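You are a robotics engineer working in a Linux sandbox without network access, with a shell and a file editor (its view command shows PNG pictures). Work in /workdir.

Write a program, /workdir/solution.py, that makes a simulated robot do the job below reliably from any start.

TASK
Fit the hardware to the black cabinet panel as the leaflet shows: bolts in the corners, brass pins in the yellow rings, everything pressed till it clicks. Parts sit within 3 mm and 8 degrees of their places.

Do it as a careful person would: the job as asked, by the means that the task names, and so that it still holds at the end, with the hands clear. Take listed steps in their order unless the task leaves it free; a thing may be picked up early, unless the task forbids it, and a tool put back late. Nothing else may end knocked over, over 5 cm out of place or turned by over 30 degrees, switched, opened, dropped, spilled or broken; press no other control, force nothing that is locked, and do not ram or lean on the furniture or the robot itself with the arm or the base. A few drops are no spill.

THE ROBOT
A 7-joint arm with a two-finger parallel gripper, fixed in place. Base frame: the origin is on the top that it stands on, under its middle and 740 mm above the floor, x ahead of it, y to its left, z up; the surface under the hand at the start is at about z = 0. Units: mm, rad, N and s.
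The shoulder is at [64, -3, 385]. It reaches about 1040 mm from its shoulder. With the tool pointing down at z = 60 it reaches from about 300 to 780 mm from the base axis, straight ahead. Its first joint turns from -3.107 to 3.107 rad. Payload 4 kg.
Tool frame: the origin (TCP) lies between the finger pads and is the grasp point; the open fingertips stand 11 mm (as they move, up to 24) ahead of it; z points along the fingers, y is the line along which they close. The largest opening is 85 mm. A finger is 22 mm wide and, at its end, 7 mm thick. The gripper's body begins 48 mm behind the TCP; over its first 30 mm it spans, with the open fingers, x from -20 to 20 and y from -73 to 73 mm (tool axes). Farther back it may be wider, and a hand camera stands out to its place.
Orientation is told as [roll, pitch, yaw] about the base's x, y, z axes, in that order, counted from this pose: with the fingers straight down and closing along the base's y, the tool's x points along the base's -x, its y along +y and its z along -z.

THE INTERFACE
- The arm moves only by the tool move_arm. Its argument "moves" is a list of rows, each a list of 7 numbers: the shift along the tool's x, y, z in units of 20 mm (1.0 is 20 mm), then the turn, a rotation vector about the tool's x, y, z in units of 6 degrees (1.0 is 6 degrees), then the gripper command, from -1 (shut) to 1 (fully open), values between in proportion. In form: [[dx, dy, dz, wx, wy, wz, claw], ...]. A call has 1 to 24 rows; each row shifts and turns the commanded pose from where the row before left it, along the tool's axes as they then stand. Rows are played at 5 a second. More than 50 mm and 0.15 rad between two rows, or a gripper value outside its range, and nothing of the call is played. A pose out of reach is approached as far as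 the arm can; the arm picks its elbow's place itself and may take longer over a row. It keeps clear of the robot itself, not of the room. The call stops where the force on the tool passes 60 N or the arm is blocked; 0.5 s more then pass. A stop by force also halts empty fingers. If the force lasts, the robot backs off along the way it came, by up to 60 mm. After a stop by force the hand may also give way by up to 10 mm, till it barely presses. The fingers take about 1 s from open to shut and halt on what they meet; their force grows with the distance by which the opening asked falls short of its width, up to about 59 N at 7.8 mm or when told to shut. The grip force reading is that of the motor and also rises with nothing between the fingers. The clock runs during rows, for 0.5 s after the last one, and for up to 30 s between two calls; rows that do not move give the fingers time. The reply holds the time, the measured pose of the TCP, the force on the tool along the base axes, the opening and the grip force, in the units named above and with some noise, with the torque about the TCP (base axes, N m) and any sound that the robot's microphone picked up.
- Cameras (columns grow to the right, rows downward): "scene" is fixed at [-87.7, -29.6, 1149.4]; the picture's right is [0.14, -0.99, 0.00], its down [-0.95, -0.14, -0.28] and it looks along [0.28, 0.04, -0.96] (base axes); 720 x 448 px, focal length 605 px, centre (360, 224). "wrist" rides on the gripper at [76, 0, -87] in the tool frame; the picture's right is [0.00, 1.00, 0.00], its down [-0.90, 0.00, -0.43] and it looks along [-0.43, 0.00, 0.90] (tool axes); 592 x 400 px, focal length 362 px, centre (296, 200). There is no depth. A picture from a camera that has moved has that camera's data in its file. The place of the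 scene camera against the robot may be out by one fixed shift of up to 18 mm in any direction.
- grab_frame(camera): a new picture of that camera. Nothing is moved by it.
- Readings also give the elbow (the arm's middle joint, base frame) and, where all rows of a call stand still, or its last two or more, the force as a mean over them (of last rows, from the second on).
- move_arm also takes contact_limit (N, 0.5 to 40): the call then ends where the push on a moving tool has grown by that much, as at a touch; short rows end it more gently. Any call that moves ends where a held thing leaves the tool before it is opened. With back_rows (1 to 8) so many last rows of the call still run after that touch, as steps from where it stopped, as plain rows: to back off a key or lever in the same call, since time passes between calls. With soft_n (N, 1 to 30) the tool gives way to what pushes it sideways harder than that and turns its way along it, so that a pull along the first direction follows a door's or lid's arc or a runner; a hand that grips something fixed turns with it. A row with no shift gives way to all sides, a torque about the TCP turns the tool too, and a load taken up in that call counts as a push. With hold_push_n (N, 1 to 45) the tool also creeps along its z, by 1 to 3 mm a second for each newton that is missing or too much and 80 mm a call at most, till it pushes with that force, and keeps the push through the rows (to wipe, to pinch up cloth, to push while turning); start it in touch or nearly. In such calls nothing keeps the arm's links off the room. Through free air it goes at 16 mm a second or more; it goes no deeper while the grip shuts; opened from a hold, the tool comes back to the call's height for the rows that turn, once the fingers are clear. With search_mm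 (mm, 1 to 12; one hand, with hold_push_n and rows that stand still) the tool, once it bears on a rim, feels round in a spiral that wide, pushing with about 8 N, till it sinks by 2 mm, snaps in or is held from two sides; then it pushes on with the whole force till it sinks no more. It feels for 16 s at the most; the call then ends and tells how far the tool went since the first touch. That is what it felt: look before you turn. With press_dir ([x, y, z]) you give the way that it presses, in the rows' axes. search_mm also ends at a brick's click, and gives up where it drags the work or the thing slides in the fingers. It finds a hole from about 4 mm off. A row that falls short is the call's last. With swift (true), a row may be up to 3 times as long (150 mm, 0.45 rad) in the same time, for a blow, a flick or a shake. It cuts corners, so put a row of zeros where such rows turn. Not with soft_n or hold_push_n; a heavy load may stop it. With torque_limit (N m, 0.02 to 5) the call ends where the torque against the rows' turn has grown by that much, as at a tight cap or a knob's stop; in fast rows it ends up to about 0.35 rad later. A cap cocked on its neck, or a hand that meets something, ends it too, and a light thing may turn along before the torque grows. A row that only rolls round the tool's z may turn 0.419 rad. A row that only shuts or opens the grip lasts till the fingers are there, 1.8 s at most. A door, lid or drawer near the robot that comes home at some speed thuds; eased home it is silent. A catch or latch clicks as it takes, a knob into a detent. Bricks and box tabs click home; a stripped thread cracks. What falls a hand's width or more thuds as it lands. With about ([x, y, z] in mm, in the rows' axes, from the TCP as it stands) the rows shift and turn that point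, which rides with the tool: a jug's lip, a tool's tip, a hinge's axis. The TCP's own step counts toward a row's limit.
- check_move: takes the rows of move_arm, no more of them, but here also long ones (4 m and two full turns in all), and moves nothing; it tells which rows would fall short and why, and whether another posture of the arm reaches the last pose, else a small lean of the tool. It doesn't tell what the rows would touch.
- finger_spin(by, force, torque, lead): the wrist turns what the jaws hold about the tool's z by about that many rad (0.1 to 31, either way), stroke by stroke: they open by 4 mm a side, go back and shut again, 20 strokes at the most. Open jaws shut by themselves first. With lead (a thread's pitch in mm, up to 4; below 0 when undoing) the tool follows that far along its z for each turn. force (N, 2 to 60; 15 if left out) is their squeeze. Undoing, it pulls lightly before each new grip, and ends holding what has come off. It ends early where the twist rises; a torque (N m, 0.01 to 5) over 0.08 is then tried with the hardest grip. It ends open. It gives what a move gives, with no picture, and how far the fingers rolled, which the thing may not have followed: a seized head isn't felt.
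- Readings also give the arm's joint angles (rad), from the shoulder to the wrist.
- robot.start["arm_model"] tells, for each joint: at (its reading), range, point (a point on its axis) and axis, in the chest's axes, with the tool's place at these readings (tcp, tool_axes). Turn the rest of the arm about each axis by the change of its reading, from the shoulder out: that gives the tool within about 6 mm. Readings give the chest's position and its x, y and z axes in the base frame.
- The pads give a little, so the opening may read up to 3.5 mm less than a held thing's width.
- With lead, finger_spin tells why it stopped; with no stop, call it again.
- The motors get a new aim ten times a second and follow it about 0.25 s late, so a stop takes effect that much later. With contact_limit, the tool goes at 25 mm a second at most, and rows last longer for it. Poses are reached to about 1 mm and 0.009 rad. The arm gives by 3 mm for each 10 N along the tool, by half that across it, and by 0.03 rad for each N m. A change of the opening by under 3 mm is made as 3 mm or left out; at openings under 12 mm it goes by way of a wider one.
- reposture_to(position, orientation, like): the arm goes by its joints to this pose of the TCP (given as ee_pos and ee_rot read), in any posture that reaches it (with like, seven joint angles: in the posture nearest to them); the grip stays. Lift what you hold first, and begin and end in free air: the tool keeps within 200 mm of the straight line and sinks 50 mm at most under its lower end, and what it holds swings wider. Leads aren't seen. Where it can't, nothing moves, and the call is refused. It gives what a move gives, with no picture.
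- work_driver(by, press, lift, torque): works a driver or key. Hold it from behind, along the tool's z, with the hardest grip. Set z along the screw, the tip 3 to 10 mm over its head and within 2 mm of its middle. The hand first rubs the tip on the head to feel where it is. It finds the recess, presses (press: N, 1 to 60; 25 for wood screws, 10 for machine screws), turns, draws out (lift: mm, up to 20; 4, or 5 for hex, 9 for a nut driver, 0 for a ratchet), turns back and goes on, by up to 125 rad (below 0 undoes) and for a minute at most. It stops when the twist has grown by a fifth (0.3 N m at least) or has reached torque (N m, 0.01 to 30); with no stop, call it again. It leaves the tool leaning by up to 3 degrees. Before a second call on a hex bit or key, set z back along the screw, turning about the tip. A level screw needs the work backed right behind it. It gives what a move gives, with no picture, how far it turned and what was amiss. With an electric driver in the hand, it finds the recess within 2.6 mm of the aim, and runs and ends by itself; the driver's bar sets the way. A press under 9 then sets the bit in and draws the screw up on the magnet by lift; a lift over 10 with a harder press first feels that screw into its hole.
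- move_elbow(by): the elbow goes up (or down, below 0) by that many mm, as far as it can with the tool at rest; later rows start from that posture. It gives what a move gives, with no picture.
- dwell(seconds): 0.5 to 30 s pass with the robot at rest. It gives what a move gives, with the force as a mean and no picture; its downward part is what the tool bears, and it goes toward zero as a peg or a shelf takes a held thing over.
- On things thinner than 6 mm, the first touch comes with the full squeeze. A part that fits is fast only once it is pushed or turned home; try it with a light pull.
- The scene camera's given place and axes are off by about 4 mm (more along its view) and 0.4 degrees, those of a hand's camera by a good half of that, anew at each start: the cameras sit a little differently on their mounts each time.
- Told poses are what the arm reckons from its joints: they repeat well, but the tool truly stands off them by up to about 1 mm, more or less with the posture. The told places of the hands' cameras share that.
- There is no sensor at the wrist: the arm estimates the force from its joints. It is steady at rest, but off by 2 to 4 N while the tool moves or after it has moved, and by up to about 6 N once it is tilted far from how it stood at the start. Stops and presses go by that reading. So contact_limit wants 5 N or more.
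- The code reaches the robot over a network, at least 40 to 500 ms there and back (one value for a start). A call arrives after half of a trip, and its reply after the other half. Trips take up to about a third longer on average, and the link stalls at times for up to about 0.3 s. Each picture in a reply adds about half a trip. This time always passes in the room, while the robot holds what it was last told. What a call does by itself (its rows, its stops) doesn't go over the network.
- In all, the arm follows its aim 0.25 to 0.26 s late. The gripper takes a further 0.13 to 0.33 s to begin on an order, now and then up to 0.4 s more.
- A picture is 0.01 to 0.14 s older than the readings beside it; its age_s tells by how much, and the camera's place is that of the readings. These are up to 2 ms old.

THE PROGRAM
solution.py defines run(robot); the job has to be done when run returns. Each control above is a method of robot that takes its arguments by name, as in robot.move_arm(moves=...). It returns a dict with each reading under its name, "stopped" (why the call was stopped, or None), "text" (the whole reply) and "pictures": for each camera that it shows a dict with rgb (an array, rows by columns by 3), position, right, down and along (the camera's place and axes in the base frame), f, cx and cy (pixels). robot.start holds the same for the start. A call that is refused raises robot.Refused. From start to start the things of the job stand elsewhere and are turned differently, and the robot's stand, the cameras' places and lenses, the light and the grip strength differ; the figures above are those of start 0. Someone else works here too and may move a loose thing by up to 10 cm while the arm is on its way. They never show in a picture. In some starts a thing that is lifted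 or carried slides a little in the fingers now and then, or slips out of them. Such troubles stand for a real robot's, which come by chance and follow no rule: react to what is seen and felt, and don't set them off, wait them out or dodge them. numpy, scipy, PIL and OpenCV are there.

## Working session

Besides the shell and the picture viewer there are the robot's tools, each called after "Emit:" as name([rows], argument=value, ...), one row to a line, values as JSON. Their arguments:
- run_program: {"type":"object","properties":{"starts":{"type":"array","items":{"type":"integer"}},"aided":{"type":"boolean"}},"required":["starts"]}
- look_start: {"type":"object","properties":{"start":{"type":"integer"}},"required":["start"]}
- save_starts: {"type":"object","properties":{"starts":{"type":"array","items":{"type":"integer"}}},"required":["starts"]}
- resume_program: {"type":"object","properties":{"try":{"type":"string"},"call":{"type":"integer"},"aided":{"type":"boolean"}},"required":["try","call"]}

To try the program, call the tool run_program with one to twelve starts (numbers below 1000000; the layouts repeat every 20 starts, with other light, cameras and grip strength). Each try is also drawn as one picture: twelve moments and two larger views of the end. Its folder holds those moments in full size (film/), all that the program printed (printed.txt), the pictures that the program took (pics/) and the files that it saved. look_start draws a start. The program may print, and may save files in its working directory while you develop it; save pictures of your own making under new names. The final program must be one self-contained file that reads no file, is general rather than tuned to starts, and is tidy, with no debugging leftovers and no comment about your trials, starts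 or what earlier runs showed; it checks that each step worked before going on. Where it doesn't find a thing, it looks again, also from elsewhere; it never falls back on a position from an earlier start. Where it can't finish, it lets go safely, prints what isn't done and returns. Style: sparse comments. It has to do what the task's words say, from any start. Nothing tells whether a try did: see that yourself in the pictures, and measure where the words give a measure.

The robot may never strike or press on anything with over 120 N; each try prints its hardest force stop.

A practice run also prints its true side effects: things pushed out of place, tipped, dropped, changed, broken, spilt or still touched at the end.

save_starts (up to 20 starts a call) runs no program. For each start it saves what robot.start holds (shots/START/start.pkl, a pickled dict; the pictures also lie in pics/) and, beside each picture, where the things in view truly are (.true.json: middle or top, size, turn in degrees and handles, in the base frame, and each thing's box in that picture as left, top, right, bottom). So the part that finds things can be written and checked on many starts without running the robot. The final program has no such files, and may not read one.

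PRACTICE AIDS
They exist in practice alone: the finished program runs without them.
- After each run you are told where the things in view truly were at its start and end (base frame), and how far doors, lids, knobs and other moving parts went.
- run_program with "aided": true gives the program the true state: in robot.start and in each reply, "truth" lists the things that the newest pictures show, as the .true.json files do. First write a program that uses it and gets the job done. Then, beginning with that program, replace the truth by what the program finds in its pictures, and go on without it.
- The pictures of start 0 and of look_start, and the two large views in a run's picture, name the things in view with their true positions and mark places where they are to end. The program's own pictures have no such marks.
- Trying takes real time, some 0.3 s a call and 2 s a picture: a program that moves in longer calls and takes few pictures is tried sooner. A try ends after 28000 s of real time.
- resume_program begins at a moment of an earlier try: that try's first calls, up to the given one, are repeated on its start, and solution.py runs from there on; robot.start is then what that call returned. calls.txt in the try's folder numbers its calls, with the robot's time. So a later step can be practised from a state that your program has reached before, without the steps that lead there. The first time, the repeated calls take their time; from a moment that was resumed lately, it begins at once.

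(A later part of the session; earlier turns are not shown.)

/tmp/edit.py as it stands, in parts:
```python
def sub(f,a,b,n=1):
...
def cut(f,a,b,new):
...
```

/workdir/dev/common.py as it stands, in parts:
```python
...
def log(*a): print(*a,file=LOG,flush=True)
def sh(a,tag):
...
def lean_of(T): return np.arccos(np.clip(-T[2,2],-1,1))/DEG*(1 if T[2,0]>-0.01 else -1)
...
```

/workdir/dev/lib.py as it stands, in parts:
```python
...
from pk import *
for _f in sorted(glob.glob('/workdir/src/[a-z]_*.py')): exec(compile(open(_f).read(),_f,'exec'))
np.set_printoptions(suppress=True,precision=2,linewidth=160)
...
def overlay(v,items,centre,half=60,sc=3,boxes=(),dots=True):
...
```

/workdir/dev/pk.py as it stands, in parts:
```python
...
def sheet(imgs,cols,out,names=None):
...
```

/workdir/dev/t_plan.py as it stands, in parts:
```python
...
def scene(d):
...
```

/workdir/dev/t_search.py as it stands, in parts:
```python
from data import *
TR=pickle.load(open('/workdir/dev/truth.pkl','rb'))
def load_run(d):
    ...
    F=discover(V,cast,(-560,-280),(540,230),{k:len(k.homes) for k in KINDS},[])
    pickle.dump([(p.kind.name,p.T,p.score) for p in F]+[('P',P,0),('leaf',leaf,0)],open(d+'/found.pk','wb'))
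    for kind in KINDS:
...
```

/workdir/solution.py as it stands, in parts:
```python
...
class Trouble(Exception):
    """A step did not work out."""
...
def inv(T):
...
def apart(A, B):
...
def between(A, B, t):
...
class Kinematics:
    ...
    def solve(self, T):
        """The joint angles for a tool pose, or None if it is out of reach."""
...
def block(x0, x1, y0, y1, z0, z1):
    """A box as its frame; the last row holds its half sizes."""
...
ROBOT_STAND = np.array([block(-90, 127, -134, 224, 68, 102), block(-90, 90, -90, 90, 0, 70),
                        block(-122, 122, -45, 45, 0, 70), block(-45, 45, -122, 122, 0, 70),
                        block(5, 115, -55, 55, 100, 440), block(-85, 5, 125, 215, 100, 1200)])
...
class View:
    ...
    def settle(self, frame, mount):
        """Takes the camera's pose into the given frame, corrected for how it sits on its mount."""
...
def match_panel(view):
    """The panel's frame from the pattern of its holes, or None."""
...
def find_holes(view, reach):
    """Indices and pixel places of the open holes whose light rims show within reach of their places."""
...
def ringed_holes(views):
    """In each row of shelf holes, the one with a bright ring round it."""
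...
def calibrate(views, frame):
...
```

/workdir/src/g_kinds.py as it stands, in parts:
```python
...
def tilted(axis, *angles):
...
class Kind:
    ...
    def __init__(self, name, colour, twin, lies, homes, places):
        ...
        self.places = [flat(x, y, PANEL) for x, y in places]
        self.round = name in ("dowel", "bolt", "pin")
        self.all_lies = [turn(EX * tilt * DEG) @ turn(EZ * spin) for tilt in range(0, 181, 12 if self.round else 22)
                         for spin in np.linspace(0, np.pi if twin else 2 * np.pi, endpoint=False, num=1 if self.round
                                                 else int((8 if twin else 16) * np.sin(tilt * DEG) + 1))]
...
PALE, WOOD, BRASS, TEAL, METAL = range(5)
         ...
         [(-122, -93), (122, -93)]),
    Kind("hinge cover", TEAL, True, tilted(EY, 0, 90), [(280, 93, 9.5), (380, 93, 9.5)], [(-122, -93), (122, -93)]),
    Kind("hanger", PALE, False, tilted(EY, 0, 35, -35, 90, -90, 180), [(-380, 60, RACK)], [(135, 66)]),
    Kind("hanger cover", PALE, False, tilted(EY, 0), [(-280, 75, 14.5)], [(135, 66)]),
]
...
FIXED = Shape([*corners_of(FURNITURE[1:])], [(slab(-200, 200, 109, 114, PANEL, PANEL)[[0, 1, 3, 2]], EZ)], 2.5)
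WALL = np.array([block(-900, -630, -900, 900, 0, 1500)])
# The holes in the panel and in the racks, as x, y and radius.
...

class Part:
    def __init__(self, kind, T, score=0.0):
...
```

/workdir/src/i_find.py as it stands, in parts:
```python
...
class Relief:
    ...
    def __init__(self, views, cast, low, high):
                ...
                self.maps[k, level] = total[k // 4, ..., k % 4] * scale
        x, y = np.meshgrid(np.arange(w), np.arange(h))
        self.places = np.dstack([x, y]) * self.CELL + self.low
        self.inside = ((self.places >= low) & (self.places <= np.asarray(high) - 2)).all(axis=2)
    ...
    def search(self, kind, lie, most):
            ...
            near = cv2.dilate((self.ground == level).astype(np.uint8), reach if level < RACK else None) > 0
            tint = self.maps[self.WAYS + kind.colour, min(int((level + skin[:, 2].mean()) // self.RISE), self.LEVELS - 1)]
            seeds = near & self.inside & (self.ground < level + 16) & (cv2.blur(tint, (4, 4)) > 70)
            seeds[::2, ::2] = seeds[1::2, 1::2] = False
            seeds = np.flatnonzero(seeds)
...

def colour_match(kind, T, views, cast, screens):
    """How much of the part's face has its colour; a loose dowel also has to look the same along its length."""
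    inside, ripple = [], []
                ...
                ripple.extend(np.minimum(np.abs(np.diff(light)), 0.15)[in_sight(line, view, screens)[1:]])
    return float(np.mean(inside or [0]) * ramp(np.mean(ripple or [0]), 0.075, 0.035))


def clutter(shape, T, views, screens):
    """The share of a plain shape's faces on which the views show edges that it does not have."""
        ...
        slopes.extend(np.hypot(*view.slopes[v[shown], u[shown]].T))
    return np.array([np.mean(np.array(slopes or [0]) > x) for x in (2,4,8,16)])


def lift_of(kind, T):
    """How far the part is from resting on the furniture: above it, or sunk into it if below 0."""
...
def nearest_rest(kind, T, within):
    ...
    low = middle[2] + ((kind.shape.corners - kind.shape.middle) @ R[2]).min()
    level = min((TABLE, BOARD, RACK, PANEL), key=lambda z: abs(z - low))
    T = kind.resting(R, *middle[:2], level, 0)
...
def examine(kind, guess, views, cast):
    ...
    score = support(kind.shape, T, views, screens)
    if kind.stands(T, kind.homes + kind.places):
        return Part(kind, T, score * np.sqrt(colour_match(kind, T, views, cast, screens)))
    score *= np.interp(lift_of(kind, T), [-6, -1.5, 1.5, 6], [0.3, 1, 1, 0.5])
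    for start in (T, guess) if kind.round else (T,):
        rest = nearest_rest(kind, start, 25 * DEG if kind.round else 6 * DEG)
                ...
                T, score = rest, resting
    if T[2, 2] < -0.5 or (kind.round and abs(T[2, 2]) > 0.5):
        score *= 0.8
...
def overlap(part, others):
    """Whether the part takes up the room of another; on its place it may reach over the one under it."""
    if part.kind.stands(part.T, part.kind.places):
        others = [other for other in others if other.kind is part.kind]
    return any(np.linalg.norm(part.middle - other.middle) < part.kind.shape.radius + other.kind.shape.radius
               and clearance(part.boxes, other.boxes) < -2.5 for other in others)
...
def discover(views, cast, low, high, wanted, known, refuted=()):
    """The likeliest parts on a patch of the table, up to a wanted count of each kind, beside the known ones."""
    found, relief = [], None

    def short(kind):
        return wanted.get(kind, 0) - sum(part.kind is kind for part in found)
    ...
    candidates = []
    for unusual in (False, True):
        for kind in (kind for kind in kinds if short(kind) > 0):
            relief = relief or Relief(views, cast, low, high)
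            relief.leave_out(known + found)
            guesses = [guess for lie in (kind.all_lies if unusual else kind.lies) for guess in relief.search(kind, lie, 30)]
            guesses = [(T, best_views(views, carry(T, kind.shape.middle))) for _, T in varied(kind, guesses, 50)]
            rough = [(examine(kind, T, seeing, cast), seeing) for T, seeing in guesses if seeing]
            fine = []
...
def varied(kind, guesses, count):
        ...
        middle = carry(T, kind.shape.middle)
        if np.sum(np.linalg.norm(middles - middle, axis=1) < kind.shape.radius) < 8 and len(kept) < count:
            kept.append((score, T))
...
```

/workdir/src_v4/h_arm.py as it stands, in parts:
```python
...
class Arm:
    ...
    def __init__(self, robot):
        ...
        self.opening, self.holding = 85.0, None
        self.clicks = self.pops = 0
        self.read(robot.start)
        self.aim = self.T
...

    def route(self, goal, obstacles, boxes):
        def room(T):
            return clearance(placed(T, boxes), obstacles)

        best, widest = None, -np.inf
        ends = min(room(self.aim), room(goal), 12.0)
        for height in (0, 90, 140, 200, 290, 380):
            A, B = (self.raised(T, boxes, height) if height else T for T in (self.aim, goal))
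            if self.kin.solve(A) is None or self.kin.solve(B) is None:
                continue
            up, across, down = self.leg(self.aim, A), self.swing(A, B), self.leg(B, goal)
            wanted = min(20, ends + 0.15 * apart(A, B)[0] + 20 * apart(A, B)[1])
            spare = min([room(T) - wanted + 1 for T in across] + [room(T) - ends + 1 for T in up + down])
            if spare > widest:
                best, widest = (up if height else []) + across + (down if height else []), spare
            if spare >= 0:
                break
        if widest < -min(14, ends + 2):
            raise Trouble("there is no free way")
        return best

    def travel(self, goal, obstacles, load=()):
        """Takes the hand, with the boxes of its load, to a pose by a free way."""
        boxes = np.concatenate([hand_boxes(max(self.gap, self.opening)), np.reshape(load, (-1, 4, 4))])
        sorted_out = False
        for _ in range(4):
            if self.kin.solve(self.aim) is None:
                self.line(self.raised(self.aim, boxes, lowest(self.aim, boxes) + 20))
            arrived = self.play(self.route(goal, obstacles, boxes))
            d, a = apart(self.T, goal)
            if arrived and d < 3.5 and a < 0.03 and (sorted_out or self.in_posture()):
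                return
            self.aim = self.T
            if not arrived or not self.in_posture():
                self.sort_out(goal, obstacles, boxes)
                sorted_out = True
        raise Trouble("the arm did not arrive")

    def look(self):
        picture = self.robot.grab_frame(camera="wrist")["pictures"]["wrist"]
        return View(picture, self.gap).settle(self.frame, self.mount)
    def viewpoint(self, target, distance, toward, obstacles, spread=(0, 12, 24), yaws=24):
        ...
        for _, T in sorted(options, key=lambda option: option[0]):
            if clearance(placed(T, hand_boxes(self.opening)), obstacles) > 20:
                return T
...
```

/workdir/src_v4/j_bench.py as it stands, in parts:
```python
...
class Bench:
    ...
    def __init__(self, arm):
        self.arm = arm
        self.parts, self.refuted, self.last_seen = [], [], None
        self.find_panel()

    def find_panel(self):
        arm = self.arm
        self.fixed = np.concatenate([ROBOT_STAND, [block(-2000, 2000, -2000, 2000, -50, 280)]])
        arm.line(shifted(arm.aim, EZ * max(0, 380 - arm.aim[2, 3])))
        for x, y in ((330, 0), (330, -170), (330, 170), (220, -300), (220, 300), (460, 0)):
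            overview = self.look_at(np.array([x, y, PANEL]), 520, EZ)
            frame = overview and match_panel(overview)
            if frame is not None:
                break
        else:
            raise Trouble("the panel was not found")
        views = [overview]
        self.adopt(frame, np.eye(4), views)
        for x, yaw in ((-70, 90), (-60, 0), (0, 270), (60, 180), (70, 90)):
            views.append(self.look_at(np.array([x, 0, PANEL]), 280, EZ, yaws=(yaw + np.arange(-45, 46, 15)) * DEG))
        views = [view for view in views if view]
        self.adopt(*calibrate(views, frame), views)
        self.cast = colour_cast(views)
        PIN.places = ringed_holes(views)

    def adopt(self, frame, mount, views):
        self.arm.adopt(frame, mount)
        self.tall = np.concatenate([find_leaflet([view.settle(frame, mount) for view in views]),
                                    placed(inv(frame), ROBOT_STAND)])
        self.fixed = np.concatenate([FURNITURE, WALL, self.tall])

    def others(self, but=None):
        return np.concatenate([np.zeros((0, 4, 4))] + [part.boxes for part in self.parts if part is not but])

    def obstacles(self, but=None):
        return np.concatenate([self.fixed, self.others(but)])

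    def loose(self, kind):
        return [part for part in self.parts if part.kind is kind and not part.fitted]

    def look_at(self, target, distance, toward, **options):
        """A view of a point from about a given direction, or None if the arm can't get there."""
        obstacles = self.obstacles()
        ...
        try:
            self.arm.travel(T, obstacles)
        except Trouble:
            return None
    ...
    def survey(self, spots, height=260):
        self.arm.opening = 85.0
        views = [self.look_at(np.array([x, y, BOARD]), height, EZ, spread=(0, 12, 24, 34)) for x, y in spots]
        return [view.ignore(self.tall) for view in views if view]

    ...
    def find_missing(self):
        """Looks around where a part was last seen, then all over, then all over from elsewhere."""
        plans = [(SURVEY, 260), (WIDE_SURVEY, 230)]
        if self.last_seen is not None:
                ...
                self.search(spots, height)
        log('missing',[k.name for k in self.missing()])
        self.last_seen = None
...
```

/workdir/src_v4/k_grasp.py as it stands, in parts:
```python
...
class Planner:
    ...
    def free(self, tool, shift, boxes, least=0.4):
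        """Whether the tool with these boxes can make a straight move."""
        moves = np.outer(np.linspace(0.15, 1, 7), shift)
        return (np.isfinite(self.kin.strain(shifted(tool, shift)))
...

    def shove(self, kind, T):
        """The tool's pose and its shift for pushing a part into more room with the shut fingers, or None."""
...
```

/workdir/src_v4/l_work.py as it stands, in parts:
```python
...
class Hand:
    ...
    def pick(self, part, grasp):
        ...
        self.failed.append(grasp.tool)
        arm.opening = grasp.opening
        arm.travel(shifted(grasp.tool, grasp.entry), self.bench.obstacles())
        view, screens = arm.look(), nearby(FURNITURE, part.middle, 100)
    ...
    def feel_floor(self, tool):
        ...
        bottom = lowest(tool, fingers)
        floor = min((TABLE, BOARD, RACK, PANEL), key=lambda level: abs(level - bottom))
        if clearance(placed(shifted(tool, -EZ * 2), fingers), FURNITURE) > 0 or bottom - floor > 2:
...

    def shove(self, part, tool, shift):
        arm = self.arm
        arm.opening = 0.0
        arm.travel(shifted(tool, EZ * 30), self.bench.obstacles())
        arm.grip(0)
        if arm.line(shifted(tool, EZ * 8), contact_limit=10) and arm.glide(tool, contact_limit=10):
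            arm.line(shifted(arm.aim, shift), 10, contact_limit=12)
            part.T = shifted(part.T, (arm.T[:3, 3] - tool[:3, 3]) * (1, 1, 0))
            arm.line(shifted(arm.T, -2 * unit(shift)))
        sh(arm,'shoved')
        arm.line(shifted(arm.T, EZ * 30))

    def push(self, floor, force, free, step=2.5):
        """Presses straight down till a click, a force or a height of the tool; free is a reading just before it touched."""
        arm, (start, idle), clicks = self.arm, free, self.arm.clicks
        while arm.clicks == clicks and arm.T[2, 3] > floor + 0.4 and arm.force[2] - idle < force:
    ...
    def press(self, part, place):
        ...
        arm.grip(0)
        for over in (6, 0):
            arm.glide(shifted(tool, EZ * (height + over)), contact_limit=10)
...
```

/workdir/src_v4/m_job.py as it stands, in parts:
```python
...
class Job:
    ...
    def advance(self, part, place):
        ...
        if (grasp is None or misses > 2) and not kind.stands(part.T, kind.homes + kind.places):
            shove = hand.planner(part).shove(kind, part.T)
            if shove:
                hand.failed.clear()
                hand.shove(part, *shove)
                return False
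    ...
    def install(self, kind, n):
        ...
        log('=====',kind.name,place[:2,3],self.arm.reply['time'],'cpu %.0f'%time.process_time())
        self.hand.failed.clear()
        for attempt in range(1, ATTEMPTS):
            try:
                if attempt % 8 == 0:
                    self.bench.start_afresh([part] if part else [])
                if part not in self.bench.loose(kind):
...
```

```bash
cd /workdir; cat > /tmp/e.py <<'E'
import sys; sys.path.insert(0,'/workdir/dev')
from edit import *
s=open('/workdir/src/i_find.py').read()
i=s.index('def clutter'); j=s.index('def lift_of'); cl=s[i:j]; s=s[:i]+s[j:]
cl=cl.replace('return np.array([np.mean(np.array(slopes or [0]) > x) for x in (2,4,8,16)])','return float(np.mean(np.array(slopes or [0]) > 4))')
s=s.replace('def colour_match',cl+'def colour_match'); open('/workdir/src/i_find.py','w').write(s)
sub('i_find.py','''"""How much of the part's face has its colour; a loose dowel also has to look the same along its length."""''','''"""How much of the part's face has its colour; a cover and a loose dowel also have to look plain."""''')
sub('i_find.py','''    return float(np.mean(inside or [0]) * ramp(np.mean(ripple or [0]), 0.075, 0.035))''','''    plain = max(ramp(clutter(kind.shape, T, views, screens), 0.2, 0.03), 0.15) if kind.hollow else 1.0
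    return float(np.mean(inside or [0]) * ramp(np.mean(ripple or [0]), 0.075, 0.035) * plain)''')
sub('i_find.py','if T[2, 2] < -0.5 or (kind.round and abs(T[2, 2]) > 0.5):','if (T[2, 2] < -0.5 and not kind.hollow) or (kind.round and abs(T[2, 2]) > 0.5):')
sub('g_kinds.py','''        self.round = name in ("dowel", "bolt", "pin")
''','''        self.round = name in ("dowel", "bolt", "pin")
        self.hollow = name.endswith("cover")
''')
sub('g_kinds.py','Kind("hinge cover", TEAL, True, tilted(EY, 0, 90)','Kind("hinge cover", TEAL, True, tilted(EY, 0, 90, 180)')
sub('g_kinds.py','Kind("hanger cover", PALE, False, tilted(EY, 0)','Kind("hanger cover", PALE, False, tilted(EY, 0, 180)')
sub('i_find.py','''            tint = self.maps[self.WAYS + kind.colour, min(int((level + skin[:, 2].mean()) // self.RISE), self.LEVELS - 1)]
            seeds = near & self.inside & (self.ground < level + 16) & (cv2.blur(tint, (4, 4)) > 70)
''','''            layer = min(int((level + skin[:, 2].mean()) // self.RISE), self.LEVELS - 1)
            seeds = near & self.inside & (self.ground < level + 16)
            seeds &= cv2.blur(self.maps[self.WAYS + kind.colour, layer], (4, 4)) > 70
            seeds &= cv2.blur(self.busy[layer], (2 * len(reach) + 1,) * 2) > 25
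''')
sub('i_find.py','''        x, y = np.meshgrid(np.arange(w), np.arange(h))
''','''        self.busy = self.maps[:self.WAYS].max(axis=0)
        x, y = np.meshgrid(np.arange(w), np.arange(h))
''')
E
python /tmp/e.py; time sh dev/both.sh dev/t_search.py | cut -c1-260
```

```text
200 | hanger F0.70[-413.  104.   29.] | hanger cover F0.74[-280.   76.   26.] 16s
201 | pin 0.39 t94/94, 21s
202 | dowel 0.67 t98/90, | pin MISS[-295.  159.    5.] F0.40[-291.  151.    7.] | hinge 0.49 t18/17, 22s
203 16s
204 12s
205 | hanger cover F0.81[-280.   75.   26.] 16s
206 | pin 0.39 t95/94, 13s
207 | pin 0.42 t94/94, | plate 0.54 t10/0, 17s
208 | dowel 0.50 t90/90, | pin 0.45 t31/30, 0.40 t94/94, 15s
209 | pin 0.42 t94/94, | plate MISS[ 376. -198.   17.] F0.23[-230.  107.   38.] 20s
210 14s
211 14s
212 | pin 0.38 t95/94, 0.46 t94/94, 13s
213 12s
214 | pin 0.49 t94/94, 15s
215 | dowel 0.48 t90/90, 17s
216 | pin 0.48 t94/94, 12s
217 15s
218 | pin 0.50 t94/94, | hinge cover MISS[280.  94.  32.] F0.21[272.  94.  26.] 18s
219 | dowel MISS[-429.  -11.   19.] 0.48 t90/90, F0.58[ -34. -169.   30.] | plate MISS[ 441. -112.   17.] F0.30[187.  41.  53.] | hanger cover F0.66[-280.   76.   26.] 20s
real	2m56.412s
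user	5m29.267s
sys	0m2.289s
```

```bash
cd /workdir; diff -rq src src_v4; sed -i "s#glob.glob('/workdir/src/\[a-z\]_\*.py')#glob.glob('/workdir/'+os.environ.get('SRC','src')+'/[a-z]_*.py')#" dev/lib.py; grep -n SRC dev/lib.py; sed -i "s#^    pickle.dump(\[(p.kind.name#    if 'SRC' not in os.environ: pickle.dump([(p.kind.name#" dev/t_search.py; export OMP_NUM_THREADS=1; (SRC=src_v4 python dev/t_search.py 202 209 > /tmp/o1 2>&1 & SRC=src_v4 python dev/t_search.py 218 219 > /tmp/o2 2>&1; wait); cat /tmp/o1 /tmp/o2 | cut -c1-260
```

```text
Files src/f_shape.py and src_v4/f_shape.py differ
Files src/g_kinds.py and src_v4/g_kinds.py differ
Files src/i_find.py and src_v4/i_find.py differ
4:for _f in sorted(glob.glob('/workdir/'+os.environ.get('SRC','src')+'/[a-z]_*.py')): exec(compile(open(_f).read(),_f,'exec'))
202 | dowel 0.67 t98/90, | pin MISS[-295.  159.    5.] F0.40[-291.  151.    7.] 17s
209 | pin 0.42 t94/94, | plate 0.43 t47/46, 15s
218 | pin 0.50 t94/94, 15s
219 | dowel MISS[-429.  -11.   19.] 0.48 t90/90, F0.58[ -34. -169.   30.] | plate MISS[ 441. -112.   17.] F0.42[197.  53.  52.] | hanger cover F0.66[-280.   75.   26.] 17s
```

```bash
cd /workdir; cat > dev/t_p.py <<'E'
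from t_search import *
K={k.name:k for k in KINDS}; I=[]
for run,name,p in (('209','plate',(376,-198,17)),('219','plate',(441,-112,17)),('218','hinge cover',(280,94,32)),('219','dowel',(-429,-11,19)),('219','dowel',(-34,-169,30))):
    d,V0,T,cast,P,leaf=load_run(run); p=np.array(p,float); kind=K[name]; V=best_views(V0,p)
    I+=[overlay(V[0],[],p,45,3.2)]
    if name=='hinge cover':
        e=at_home(kind,kind.homes[0],V0,cast); print(run,e.score,e.middle,support(kind.shape,e.T,V),[clutter(kind.shape,e.T,[v],FURNITURE) for v in V]); continue
    rel=Relief(V0,cast,(-560,-280),(540,230))
    F=pickle.load(open(d+'/found.pk','rb')); rel.leave_out([Part(K[n],T) for n,T,s in F[:-2] if s>0.45 and n!=name])
    for lies in (kind.lies,kind.all_lies):
        t=time.time(); G=[g for lie in lies for g in rel.search(kind,lie,30)]; n0=len(G); A=sorted(G,key=lambda g:-g[0]); G=varied(kind,G,50)
        near=lambda G:[(n,round(float(s),2)) for n,(s,T) in enumerate(G) if np.linalg.norm(carry(T,kind.shape.middle)-p)<9][:4]
        print(run,name,len(V),n0,'%.1fs'%(time.time()-t),'top %.2f cut %.2f'%(G[0][0],G[-1][0]),near(A),near(G),['%.2f'%examine(kind,G[n][1],V,cast).score for n,_ in near(G)])
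sheet(I,5,'/tmp/a.png')
E
python dev/t_p.py
```

```text
209 plate 3 124 0.2s top 0.46 cut 0.19 [(35, 0.21)] [(35, 0.21)] ['0.13']
209 plate 3 1046 2.4s top 0.46 cut 0.25 [(46, 0.27), (88, 0.25), (157, 0.22), (190, 0.22)] [(30, 0.27)] ['0.05']
219 plate 3 217 0.3s top 0.55 cut 0.24 [(43, 0.24), (170, 0.18)] [(43, 0.24)] ['0.07']
219 plate 3 2172 3.3s top 0.55 cut 0.27 [(188, 0.25), (339, 0.23), (780, 0.2), (1062, 0.19)] [] []
218 0.2247632822323407 [279.97  93.79  31.89] 0.580336299283182 [0.23878627968337732]
219 dowel 3 70 0.0s top 0.36 cut 0.26 [] [] []
219 dowel 3 1169 0.4s top 0.61 cut 0.38 [(712, 0.27), (733, 0.27), (929, 0.22)] [] []
219 dowel 1 70 0.0s top 0.36 cut 0.26 [] [] []
219 dowel 1 1169 0.4s top 0.61 cut 0.38 [(7, 0.52), (9, 0.51), (17, 0.45), (18, 0.45)] [(7, 0.52), (9, 0.51), (17, 0.45), (18, 0.45)] ['0.31', '0.30', '0.56', '0.56']
```

View /tmp/a.png

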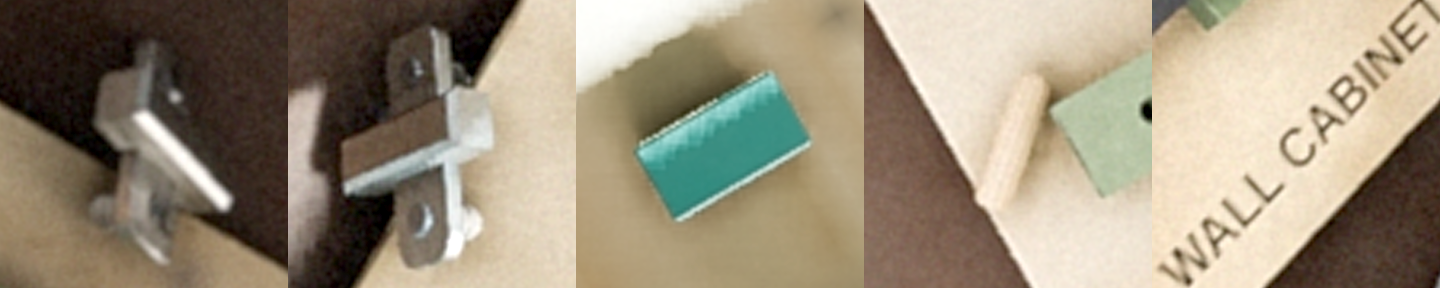

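```bash
cd /workdir; sed -i 's/plain = max(ramp(clutter(kind.shape, T, views, screens), 0.2, 0.03), 0.15) if kind.hollow else 1.0/plain = 1 - 0.55 * ramp(clutter(kind.shape, T, views, screens), 0.03, 0.15) if kind.hollow else 1.0/' src/i_find.py; cat > dev/t_p.py <<'E'
from t_search import *
K={k.name:k for k in KINDS}; I=[]
for run,name,p,tilt in (('209','plate',(376,-198,17),46),('219','plate',(441,-112,17),51)):
    d,V0,T,cast,P,leaf=load_run(run); p=np.array(p,float); kind=K[name]; V=best_views(V0,p)
    R=Rotation.random(800,random_state=0).as_matrix(); t=time.time()
    out=[examine(kind,pose(p-r@kind.shape.middle,r),V,cast) for r in R if abs(np.arccos(r[2,2])/DEG-tilt)<15]
    e=max(out,key=lambda e:e.score); print(len(out),'%.3fs each'%((time.time()-t)/len(out)),'%.2f'%e.score,e.middle,sum(o.score>0.85*e.score for o in out),'low %.1f'%carry(e.T,kind.shape.corners)[:,2].min(),'up',e.T[2,:3])
    rel=Relief(V0,cast,(300,-280),(540,0))
    def tscore(T):
        m=carry(T,kind.shape.middle); ed,an,sk=top_view(kind.shape,shifted(T,-m*(1,1,0))); ways=np.round(an*6/np.pi).astype(int)%6
        c=np.round((m[:2]-rel.low)/rel.CELL).astype(int); s=c[1]*rel.size[0]+c[0]; f=rel.maps.ravel()
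        return f[s+rel.index(ways,ed)].mean()/255,f[s+rel.index(np.array(6+kind.colour),sk)].mean()/255
    print('true',tscore(e.T))
    lie=max(kind.all_lies,key=lambda l:max(l[2]@e.T[2,:3],l[2]@(e.T[2,:3]*(-1,-1,1)))); print('lie off %.0f'%(np.arccos(max(lie[2]@e.T[2,:3],lie[2]@(e.T[2,:3]*(-1,-1,1))))/DEG))
    print([(round(float(s),2),carry(T,kind.shape.middle).round().tolist()) for s,T in rel.search(kind,lie,30)][:6])
    z=int(p[2]//4); I+=[np.clip(rel.busy[z],0,255)[::-1],rel.maps[6+METAL,z][::-1]]
sheet(I,4,'/tmp/a.png')
E
python dev/t_p.py
```

```text
134 0.019s each 0.43 [ 375.83 -197.69   17.05] 2 low 0.2 up [ 0.49 -0.54  0.69]
true (np.float64(0.23823529411764705), np.float64(0.5294117647058824))
lie off 9
[(0.31, [454.0, -151.0, 15.0]), (0.19, [375.0, -198.0, 15.0]), (0.21, [453.0, -150.0, 30.0]), (0.21, [360.0, -90.0, 30.0]), (0.2, [354.0, -72.0, 30.0]), (0.2, [344.0, -22.0, 30.0])]
137 0.020s each 0.49 [ 441.65 -111.28   17.5 ] 4 low 1.8 up [0.43 0.65 0.63]
true (np.float64(0.3724673202614379), np.float64(0.5973039215686274))
lie off 8
[(0.36, [423.0, -228.0, 15.0]), (0.26, [441.0, -110.0, 15.0]), (0.17, [464.0, -25.0, 15.0]), (0.16, [452.0, -19.0, 15.0]), (0.18, [410.0, -16.0, 30.0]), (0.18, [300.0, -68.0, 30.0])]
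```

View /tmp/a.png

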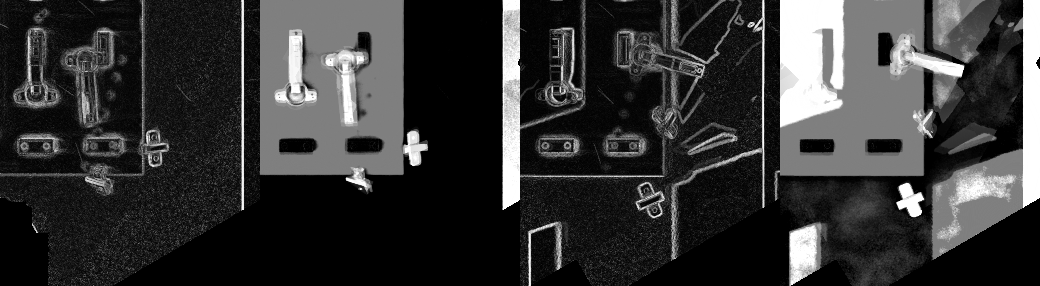

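```bash
cd /workdir; cat > /tmp/e.py <<'E'
import sys; sys.path.insert(0,'/workdir/dev')
from edit import *
sub('i_find.py','''    for unusual in (False, True):
''','''    for unusual, count in ((False, 50), (True, 50), (True, 700)):
''')
sub('i_find.py','''            guesses = [guess for lie in (kind.all_lies if unusual else kind.lies) for guess in relief.search(kind, lie, 30)]
            guesses = [(T, best_views(views, carry(T, kind.shape.middle))) for _, T in varied(kind, guesses, 50)]
''','''            guesses = [guess for lie in kind.lies + kind.all_lies * unusual for guess in relief.search(kind, lie, 25 + count // 10)]
            guesses = [(T, best_views(views, carry(T, kind.shape.middle))) for _, T in varied(kind, guesses, count)]
''')
sub('i_find.py','''< kind.shape.radius) < 8 and len(kept) < count:''','''< kind.shape.radius) < count ** 0.55 and len(kept) < count:''')
sub('i_find.py','''    found, relief = [], None
''','''    found, relief = [], None
    low, high = np.clip([low, high], *TABLE_TOP)
''')
sub('g_kinds.py','''WALL = np.array''','''TABLE_TOP = (-565, -340), (560, 300)
WALL = np.array''')
E
python /tmp/e.py; time sh dev/both.sh dev/t_search.py | cut -c1-220
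```

```text
200 | hanger F0.70[-413.  104.   29.] | hanger cover F0.74[-280.   76.   26.] 18s
201 | pin 0.39 t94/94, 28s
202 | dowel 0.67 t98/90, | pin MISS[-295.  159.    5.] F0.40[-291.  152.    6.] | hinge 0.49 t18/17, 28s
203 18s
204 14s
205 | hanger cover F0.81[-280.   75.   26.] 18s
206 | pin 0.39 t95/94, 16s
207 | pin 0.42 t94/94, | plate 0.54 t10/0, 23s
208 | dowel 0.50 t90/90, | pin 0.45 t31/30, 0.40 t94/94, 18s
209 | pin 0.42 t94/94, | plate 0.43 t47/46, 43s
210 14s
211 15s
212 | pin 0.38 t95/94, 0.46 t94/94, 17s
213 12s
214 | pin 0.49 t94/94, 16s
215 | dowel 0.48 t90/90, 35s
216 | pin 0.48 t94/94, 13s
217 17s
218 | pin 0.50 t94/94, 20s
219 | dowel MISS[-429.  -11.   19.] 0.48 t90/90, F0.58[ -34. -169.   30.] | plate 0.49 t51/51, | hanger cover F0.66[-280.   76.   26.] 40s
real	3m53.331s
user	7m12.858s
sys	0m2.655s
```

```bash
cd /workdir; cat > /tmp/e.py <<'E'
import sys; sys.path.insert(0,'/workdir/dev')
from edit import *
cut('k_grasp.py','    def shove(self',None,'''    def escapes(self, part, floor):
        """The costs and the level shifts that take a part into more room, where the arm reaches better."""
        walls = self.obstacles[corners_of(self.obstacles)[..., 2].max(axis=1) > floor + 2]
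        for angle, length in itertools.product(np.arange(16) * np.pi / 8, (20, 35, 55)):
            shift = turn(EZ * angle) @ EX * length
            room = clearances(part.boxes, walls, np.outer(np.linspace(0, 1, 8), shift), 25)
            end = part.middle + shift
            if room.min() > min(room[0], 1) - 1.5 and (np.clip(end[:2], *TABLE_TOP) == end[:2]).all():
                cramped = max(0.0, 300 - np.hypot(*carry(self.kin.frame, end)[:2])) / 25
                falls = ground(end + 12 * unit(shift)) < floor
                yield 30 / (max(room[-1], 0) + 2) + length / 40 + cramped + 3 * falls + max(-room.min(), 0), shift

    def strokes(self, part, R, way, floor):
        """The costs and the poses from which the shut fingers push a part along a way, or drag it by its top."""
        fingers = placed(pose(R=R), finger_boxes(0))
        tips = corners_of(fingers[[0, 3]]).reshape(-1, 3)
        tips = tips[tips[:, 2] < tips[:, 2].min() + 8]
        top = carry(part.T, part.kind.shape.corners)[:, 2].max()
        along = np.arange(-80, 15, 1.5)
        for n, height in enumerate((floor + 1.5, (floor + top) / 2, top - 2.5)):
            for aside in (0, 4, -4, 8, -8, 12, -12):
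                places = part.middle - tips.mean(axis=0) + np.cross(EZ, way) * aside + np.outer(along, way)
                places[:, 2] = height - tips[:, 2].min()
                gaps = clearances(fingers, part.boxes, places, 5)
                if gaps.min() < -2:
                    yield 0.7 * n + abs(aside) / 5, pose(places[max(np.argmax(gaps < 2) - 1, 0)], R)
                for k in np.nonzero((gaps < -2) & (np.abs(along) < 8))[0][::3] if n == 2 else ():
                    yield 4 + abs(aside) / 5 + abs(along[k]) / 10, pose(places[k], R)

    def shove(self, part, whim):
        """The tool's pose and shift that move a part into more room, or None; whim varies the choice."""
        floor = nearest_level(carry(part.T, part.kind.shape.corners)[:, 2].min())
        leans = [np.zeros(3)] + [turn(EZ * k * np.pi / 4) @ EX * lean * DEG for lean in (17, 33) for k in range(8)]
        choices, dice = [], np.random.default_rng(whim)
        for cost, shift in cheapest(self.escapes(part, floor), 16):
            cost += whim * dice.random()
            for quarter, square, lean in itertools.product(np.arange(4) * np.pi / 2, (0, 1), leans):
                R = turn(lean) @ tool_axes(quarter + (0 if square else heading(shift)))
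                strain = max(self.kin.strain(pose(part.middle - R[:, 2] * 24 + d, R)) for d in (0, shift))
                choices.append((cost + strain + 2 * np.linalg.norm(lean) + 0.5 * abs(R[:, 0] @ unit(shift)), R, shift))
        best = np.inf, None
        for cost, R, shift in cheapest(choices, 250):
            strokes = self.strokes(part, R, unit(shift), floor) if cost < best[0] else ()
            for extra, tool in cheapest(strokes, 60):
                if cost + extra < best[0] and np.isfinite(self.pose_cost(tool, 0)) and all(
                        self.free(tool, move, hand_boxes(0)) for move in (shift + 3 * unit(shift), EZ * 30)):
                    best = cost + extra, (tool, shift + 3 * unit(shift))
        return best[1]
''')
sub('g_kinds.py','class Part:','''def nearest_level(z):
    return min((TABLE, BOARD, RACK, PANEL), key=lambda level: abs(level - z))


class Part:''')
sub('i_find.py','level = min((TABLE, BOARD, RACK, PANEL), key=lambda z: abs(z - low))','level = nearest_level(low)')
sub('l_work.py','floor = min((TABLE, BOARD, RACK, PANEL), key=lambda level: abs(level - bottom))','floor = nearest_level(bottom)')
E
python /tmp/e.py; cat > dev/t_cover.py <<'E'
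from t_plan import *
# random resting poses (rolled against whatever is near): is there a way to take the part, if need be after shoves?
out=[]; N=int(os.environ.get('N',8))
for d in sys.argv[1:]:
    parts,kin,fixed=scene(d); rng=np.random.default_rng(int(d)+int(os.environ.get('SEED',0)))
    for _ in range(N):
        k=rng.choice(9,p=np.array([4,4,3,2,2,2,2,1,1])/21); kind=KINDS[k]
        obs=np.concatenate([fixed]+[placed(pl,q.shape.boxes) for q in KINDS[:k] for pl in q.places]+[p.boxes for p in parts if KINDS.index(p.kind)>k])
        while True:
            x,y=(rng.uniform(-470,470),rng.uniform(-215,180)) if rng.random()<0.5 else (rng.uniform(-260,260),rng.uniform(-200,180))
            fl=ground(np.array([x,y,0.])); lie=kind.lies[rng.integers(len(kind.lies))]; T=kind.resting(lie,x,y,fl,rng.uniform(0,7))
            walls=obs[corners_of(obs)[...,2].max(axis=1)>fl+1]; way=turn(EZ*rng.uniform(0,7))@EX; s=np.outer(np.arange(0,25,.5),way)
            room=clearances(placed(T,kind.shape.boxes),walls,s,30)
            if room[0]<0 or (fl==PANEL and rng.random()<0.7): continue
            T=shifted(T,s[np.argmax(room<0)-1] if room.min()<0 else 0)
            if ground(carry(T,kind.shape.middle))==fl and clearance(placed(shifted(T,EZ*40),kind.shape.boxes),fixed[-7:-6])>0: break
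        part=Part(kind,T); m=part.middle; pl=Planner(kin,obs); how=''; t=time.time()
        for n in range(4):
            if pl.direct(kind,part.T,kind.places[-1])[1] or pl.staged(kind,part.T,kind.places[-1])[1] or (not kind.round and pl.tumbled(kind,part.T)[0]): break
            s=pl.shove(part,n)
            if s is None: how+='X'; break
            how+='d' if clearance(placed(s[0],finger_boxes(0)),part.boxes)<0 else 'p'; part.T=shifted(part.T,s[1]-3*unit(s[1]))
        else: how+='?'
        out.append((kind.name,m,how,T,d,np.round(carry(kin.frame,m)[:2]).astype(int),time.time()-t))
for o in out:
    if o[2] and o[2][-1] in 'X?': print(o[4],o[0],o[1].round().astype(int),'base',o[5],o[2],'%.0fs'%o[6])
import collections; print(collections.Counter(o[2] for o in out),'max %.0fs'%max(o[6] for o in out))
E
time sh dev/both.sh dev/t_cover.py
```

```text
204 bolt [-110 -201    4] base [129 181] X 4s
209 hinge [  49 -186   44] base [144 121] pppp? 3s
Counter({'': 76, 'X': 1, 'd': 1, 'p': 1, 'pppp?': 1}) max 9s
213 bolt [-42 146   4] base [476 112] X 3s
216 clip [-303 -206    7] base [123 173] X 6s
217 dowel [-197 -204    4] base [126  66] X 4s
218 dowel [-293   67   25] base [397 463] X 8s
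Counter({'': 73, 'X': 4, 'p': 2, 'pp': 1}) max 8s
real	1m8.503s
user	2m15.231s
sys	0m0.463s
```

```bash
cd /workdir; cat > dev/t_p.py <<'E'
from t_plan import *
print([round(float(corners_of(scene(str(d))[2][-7:-6])[0][:,1].min())+4) for d in range(200,220)])
for d in ('213','202','210','205'):
  parts,kin,fixed=scene(d); foot=corners_of(fixed[-7:-6])[0][:,1].min()+4; line='%s foot %.0f'%(d,foot); cx=fixed[-7][0,3]
  for name in ('bolt','dowel','pin','clip'):
    kind=K[name]
    for y,yaw in ((145,90),(foot-8,90),((140+foot)/2,45),((140+foot)/2,0)):
        T=kind.resting(kind.lies[0],cx+60,y+(name=='clip')*9*(y==145),0,(yaw if kind.round else yaw+90)*DEG); part=Part(kind,T); pl=Planner(kin,fixed)
        if clearance(part.boxes,fixed[[1,-7]])<-3: line+=' -'; continue
        g=pl.direct(kind,T,kind.places[-1])[1] or pl.staged(kind,T,kind.places[-1])[1]
        s=None if g else pl.shove(part,0)
        line+=' '+name[0]+':'+('G' if g else 'X' if s is None else ('d' if clearance(placed(s[0],finger_boxes(0)),part.boxes)<0 else 'p')+'%d,%d'%tuple(s[1][:2]))
  print(line)
E
python dev/t_p.py
```

```text
[184, 181, 174, 163, 158, 184, 172, 177, 168, 166, 168, 177, 162, 159, 187, 169, 184, 181, 172, 168]
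213 foot 159 b:X b:p-23,0 - - d:X d:d23,0 - - p:X p:p-23,0 p:p-23,0 p:p-23,0 c:p23,0 c:p-23,0 - -
202 foot 174 b:d35,14 b:G b:G - d:G d:p23,0 d:G d:G p:G p:G p:G p:G c:p21,8 c:p-21,-8 c:p-23,0 c:p-23,0
210 foot 168 b:G b:G - - d:G d:G d:G d:G p:G p:G p:G p:G c:G c:G c:p23,0 c:G
205 foot 184 b:G b:d16,-16 b:G - d:G d:d-16,-16 d:G d:G p:d-35,14 p:d-16,-16 p:G p:G c:p-21,8 - c:p-23,0 c:p-23,0
```

```bash
cd /workdir; cat > /tmp/e.py <<'E'
import sys; sys.path.insert(0,'/workdir/dev')
from edit import *
sub('k_grasp.py','''(20, 35, 55)):
            shift = turn(EZ * angle) @ EX * length
            room = clearances(part.boxes, walls, np.outer(np.linspace(0, 1, 8), shift), 25)''','''(20, 35, 55, 110, 200)):
            shift = turn(EZ * angle) @ EX * length
            room = clearances(part.boxes, walls, np.outer(np.linspace(0, 1, 4 + length // 6), shift), 25)''')
sub('k_grasp.py','moves = np.outer(np.linspace(0.15, 1, 7), shift)','moves = np.outer(np.linspace(0, 1, 4 + int(np.linalg.norm(shift) / 7))[1:], shift)')
sub('g_kinds.py','block(-900, -630,','block(-900, -605,')
cut('i_find.py','''    if part.kind.stands(part.T, part.kind.places):
        others''','''    return any(np.linalg.norm(part.middle''','''    if part.kind.stands(part.T, part.kind.places):
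        return any(other.kind is part.kind and np.hypot(*(part.middle - other.middle)[:2]) < 8 for other in others)
''')
sub('i_find.py','''    if kind.stands(T, kind.homes + kind.places):
        return Part(kind, T, score * np.sqrt(colour_match(kind, T, views, cast, screens)))
''','''    if kind.stands(T, kind.homes + kind.places):
        score *= 0.8 if kind.hollow and kind.stands(T, kind.places) else 1
        return Part(kind, T, score * np.sqrt(colour_match(kind, T, views, cast, screens)))
''')
cut('h_arm.py','    def route(self','    def look(self','''    def route(self, goal, obstacles, boxes):
        """Poses to the goal along which the room round the boxes grows from what it is at the two ends."""
        def room(T):
            return clearance(placed(T, boxes), obstacles)

        def wanted(T):
            return min(20, *(min(start, 12) + np.dot(apart(T, end), (0.12, 15)) - 1 for end, start in ends))

        ends = [(T, room(T)) for T in (self.aim, goal)]
        best, widest = None, -np.inf
        for height in (0, 90, 140, 200, 290, 380):
            A, B = (self.raised(T, boxes, height) if height else T for T in (self.aim, goal))
            if self.kin.solve(A) is None or self.kin.solve(B) is None:
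                continue
            path = self.leg(self.aim, A) + self.swing(A, B) + self.leg(B, goal) if height else self.swing(A, B)
            checks = [between(T, after, t) for T, after in zip([self.aim] + path, path) for t in (0.34, 0.67, 1)]
            rooms = np.array([room(T) for T in checks])
            spare = min(rooms - [wanted(T) for T in checks])
            if spare > widest and rooms.min() > min(ends[0][1], ends[1][1], 3) - 2:
                best, widest = path, spare
            if widest >= 0:
                break
        if best is None:
            raise Trouble("there is no free way")
        return best

    def spread(self, opening, obstacles):
        """Changes the opening of the empty fingers, after rising if they have no room for that."""
        if opening != self.opening:
            swept = np.concatenate([hand_boxes(gap) for gap in np.linspace(self.gap, opening, 7)])
            lifts = np.outer(np.arange(0, 81, 10), EZ)
            lift = lifts[np.argmax(clearances(placed(self.aim, swept), obstacles, lifts, 5))]
            if lift.any():
                self.line(shifted(self.aim, lift))
            self.grip(opening)

    def travel(self, goal, obstacles, load=()):
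        """Takes the hand, with the boxes of its load, to a pose by a free way."""
        boxes = np.concatenate([hand_boxes(self.gap), np.reshape(load, (-1, 4, 4))])
        sorted_out = False
        for _ in range(4):
            if self.kin.solve(self.aim) is None:
                self.line(self.raised(self.aim, boxes, lowest(self.aim, boxes) + 20))
            arrived = self.play(self.route(goal, obstacles, boxes))
            d, a = apart(self.T, goal)
            if arrived and d < 3.5 and a < 0.03 and (sorted_out or self.in_posture()):
                return
            self.aim = self.T
            if not arrived or not self.in_posture():
                self.sort_out(goal, obstacles, boxes)
                sorted_out = True
        raise Trouble("the arm did not arrive")

''')
sub('h_arm.py','hand_boxes(self.opening)), obstacles) > 20','hand_boxes(85)), obstacles) > 20')
sub('j_bench.py','''            self.arm.travel(T, obstacles)
''','''            self.arm.spread(85, obstacles)
            self.arm.travel(T, obstacles)
''')
sub('j_bench.py','''        self.arm.opening = 85.0
''','',0)
sub('l_work.py','''        arm.opening = grasp.opening
''','''        arm.spread(grasp.opening, self.bench.obstacles())
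''')
sub('l_work.py','''        arm.opening = 0.0
        height = max''','''        arm.spread(0, self.bench.obstacles())
        height = max''')
sub('l_work.py','''        arm.grip(0)
        for over in''','''        for over in''')
cut('l_work.py','    def shove(self','    def push(self','''    def shove(self, part, tool, shift):
        """Lowers the shut fingers behind a part or onto it, and moves them on by the shift."""
        arm = self.arm
        arm.spread(0, self.bench.obstacles())
        arm.travel(shifted(tool, EZ * 30), self.bench.obstacles())
        if all(arm.glide(shifted(tool, EZ * height), contact_limit=10) for height in (9, 5)):
            self.push(tool[2, 3] - 0.3, 6, (tool, arm.force[2]), 1.5)
            sh(arm,'down')
            arm.line(shifted(arm.aim, shift), 8, contact_limit=13)
            part.T = shifted(part.T, (arm.T[:3, 3] - tool[:3, 3]) * (1, 1, 0))
            arm.line(shifted(arm.T, EZ * 2 - 2 * unit(shift)))
        sh(arm,'shoved')
        arm.line(shifted(arm.T, EZ * 30))

''')
sub('m_job.py','''            shove = hand.planner(part).shove(kind, part.T)
            if shove:
                hand.failed.clear()
''','''            shove = hand.planner(part).shove(part, self.shoves)
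            if shove:
                log('shove',shove[0][:3,3],'lean %.0f'%lean_of(shove[0]),shove[1])
                self.shoves += 1
                hand.failed.clear()
''')
sub('m_job.py','''        self.pops = 0
''','''        self.pops = self.shoves = 0
''')
sub('m_job.py','''        self.hand.failed.clear()
        for attempt''','''        self.hand.failed.clear()
        self.shoves = 0
        for attempt''')
sub('m_job.py','''                if attempt % 8 == 0:
''','''                if attempt % 4 == 0:
                    self.bench.check_panel()
                if attempt % 8 == 0:
''')
sub('m_job.py','''        arm.opening = 85.0
        arm.line(arm.raised(arm.T, hand_boxes(85), 150))
''','''        arm.line(arm.raised(arm.T, hand_boxes(arm.gap), 150))
''')
cut('j_bench.py','''        self.parts, self.refuted, self.last_seen = [], [], None
        self.find_panel''','    def others(','''        self.parts, self.refuted, self.last_seen = [], [], None
        self.tall, self.wall, self.wide_searches = ROBOT_STAND, None, 0
        self.find_panel()

    def overview(self):
        """A view from high up that shows the panel, and the panel's frame in the base frame."""
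        arm = self.arm
        self.fixed = np.concatenate([self.tall, [block(-2000, 2000, -2000, 2000, -50, 280)]])
        arm.line(shifted(arm.aim, EZ * max(0, 380 - arm.aim[2, 3])))
        for x, y in ((330, 0), (330, -170), (330, 170), (220, -300), (220, 300), (460, 0)):
            view = self.look_at(carry(inv(arm.frame), (x, y, PANEL)), 520, EZ)
            frame = view and match_panel(view)
            if frame is not None:
                return view, arm.frame @ frame
        raise Trouble("the panel was not found")

    def find_panel(self):
        overview, frame = self.overview()
        views = [overview]
        self.adopt(frame, self.arm.mount, views)
        for x, yaw in ((-70, 90), (-60, 0), (0, 270), (60, 180), (70, 90)):
            views.append(self.look_at(np.array([x, 0, PANEL]), 280, EZ, yaws=(yaw + np.arange(-45, 46, 15)) * DEG))
        views = [view for view in views if view]
        self.adopt(*calibrate(views, frame), views)
        self.cast = colour_cast(views)
        PIN.places = PIN.places or ringed_holes(views)

    def adopt(self, frame, mount, views):
        self.arm.adopt(frame, mount)
        self.wall = placed(frame, WALL) if self.wall is None else self.wall
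        self.tall = np.concatenate([find_leaflet([view.settle(frame, mount) for view in views]),
                                    placed(inv(frame), [*ROBOT_STAND, *self.wall])])
        self.fixed = np.concatenate([FURNITURE, self.tall])

    def check_panel(self):
        """Finds the panel anew if its holes no longer show where they were."""
        view = self.look_at(EZ * PANEL, 240, EZ)
        log('holes',view and len(find_holes(view,1.5)[0]))
        if view and len(find_holes(view, 1.5)[0]) < 3:
            with contextlib.suppress(Trouble):
                self.find_panel()
            self.fixed = np.concatenate([FURNITURE, self.tall])

''')
cut('j_bench.py','''        plans = [(SURVEY''','''        log('missing''','''        plans = [(SURVEY, 260), (WIDE_SURVEY, 230)] if self.wide_searches < 6 else []
        if self.last_seen is not None:
            x, y = np.clip(self.last_seen[:2], (-430, -170), (440, 110))
            plans.insert(0, ([(x + dx, y + dy) for dx, dy in ((-60, -50), (60, -50), (60, 50), (-60, 50))], 250))
        for spots, height in plans:
            if self.missing():
                if spots is WIDE_SURVEY:
                    self.refuted, self.wide_searches = [], self.wide_searches + 1
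                self.search(spots, height)
''')
E
python /tmp/e.py; sed -i 's/^PIN.places=.*/PIN.places=[flat(0,y,PANEL) for y in (-93,66)]/' dev/lib.py; ./mk.sh dev/common.py; python -c "import ast;ast.parse(open('solution.py').read())"; grep -n "opening = \|\.tall" src/*.py | cut -c1-170
```

```text
src/h_arm.py:81:        self.opening = float(opening)
src/h_arm.py:86:        opening = self.opening
src/j_bench.py:43:        self.tall, self.wall, self.wide_searches = ROBOT_STAND, None, 0
src/j_bench.py:49:        self.fixed = np.concatenate([self.tall, [block(-2000, 2000, -2000, 2000, -50, 280)]])
src/j_bench.py:72:        self.tall = np.concatenate([find_leaflet([view.settle(frame, mount) for view in views]),
src/j_bench.py:74:        self.fixed = np.concatenate([FURNITURE, self.tall])
src/j_bench.py:83:            self.fixed = np.concatenate([FURNITURE, self.tall])
src/j_bench.py:109:        return [view.ignore(self.tall) for view in views if view]
src/j_bench.py:118:                if view and not hidden(point[None], view.eye, *box_planes(self.tall))[0]:
src/j_bench.py:119:                    views.append(view.ignore(self.tall))
src/k_grasp.py:47:        self.cost, self.T, self.tool, self.G, self.width, self.opening = cost, T, tool, G, width, opening
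```

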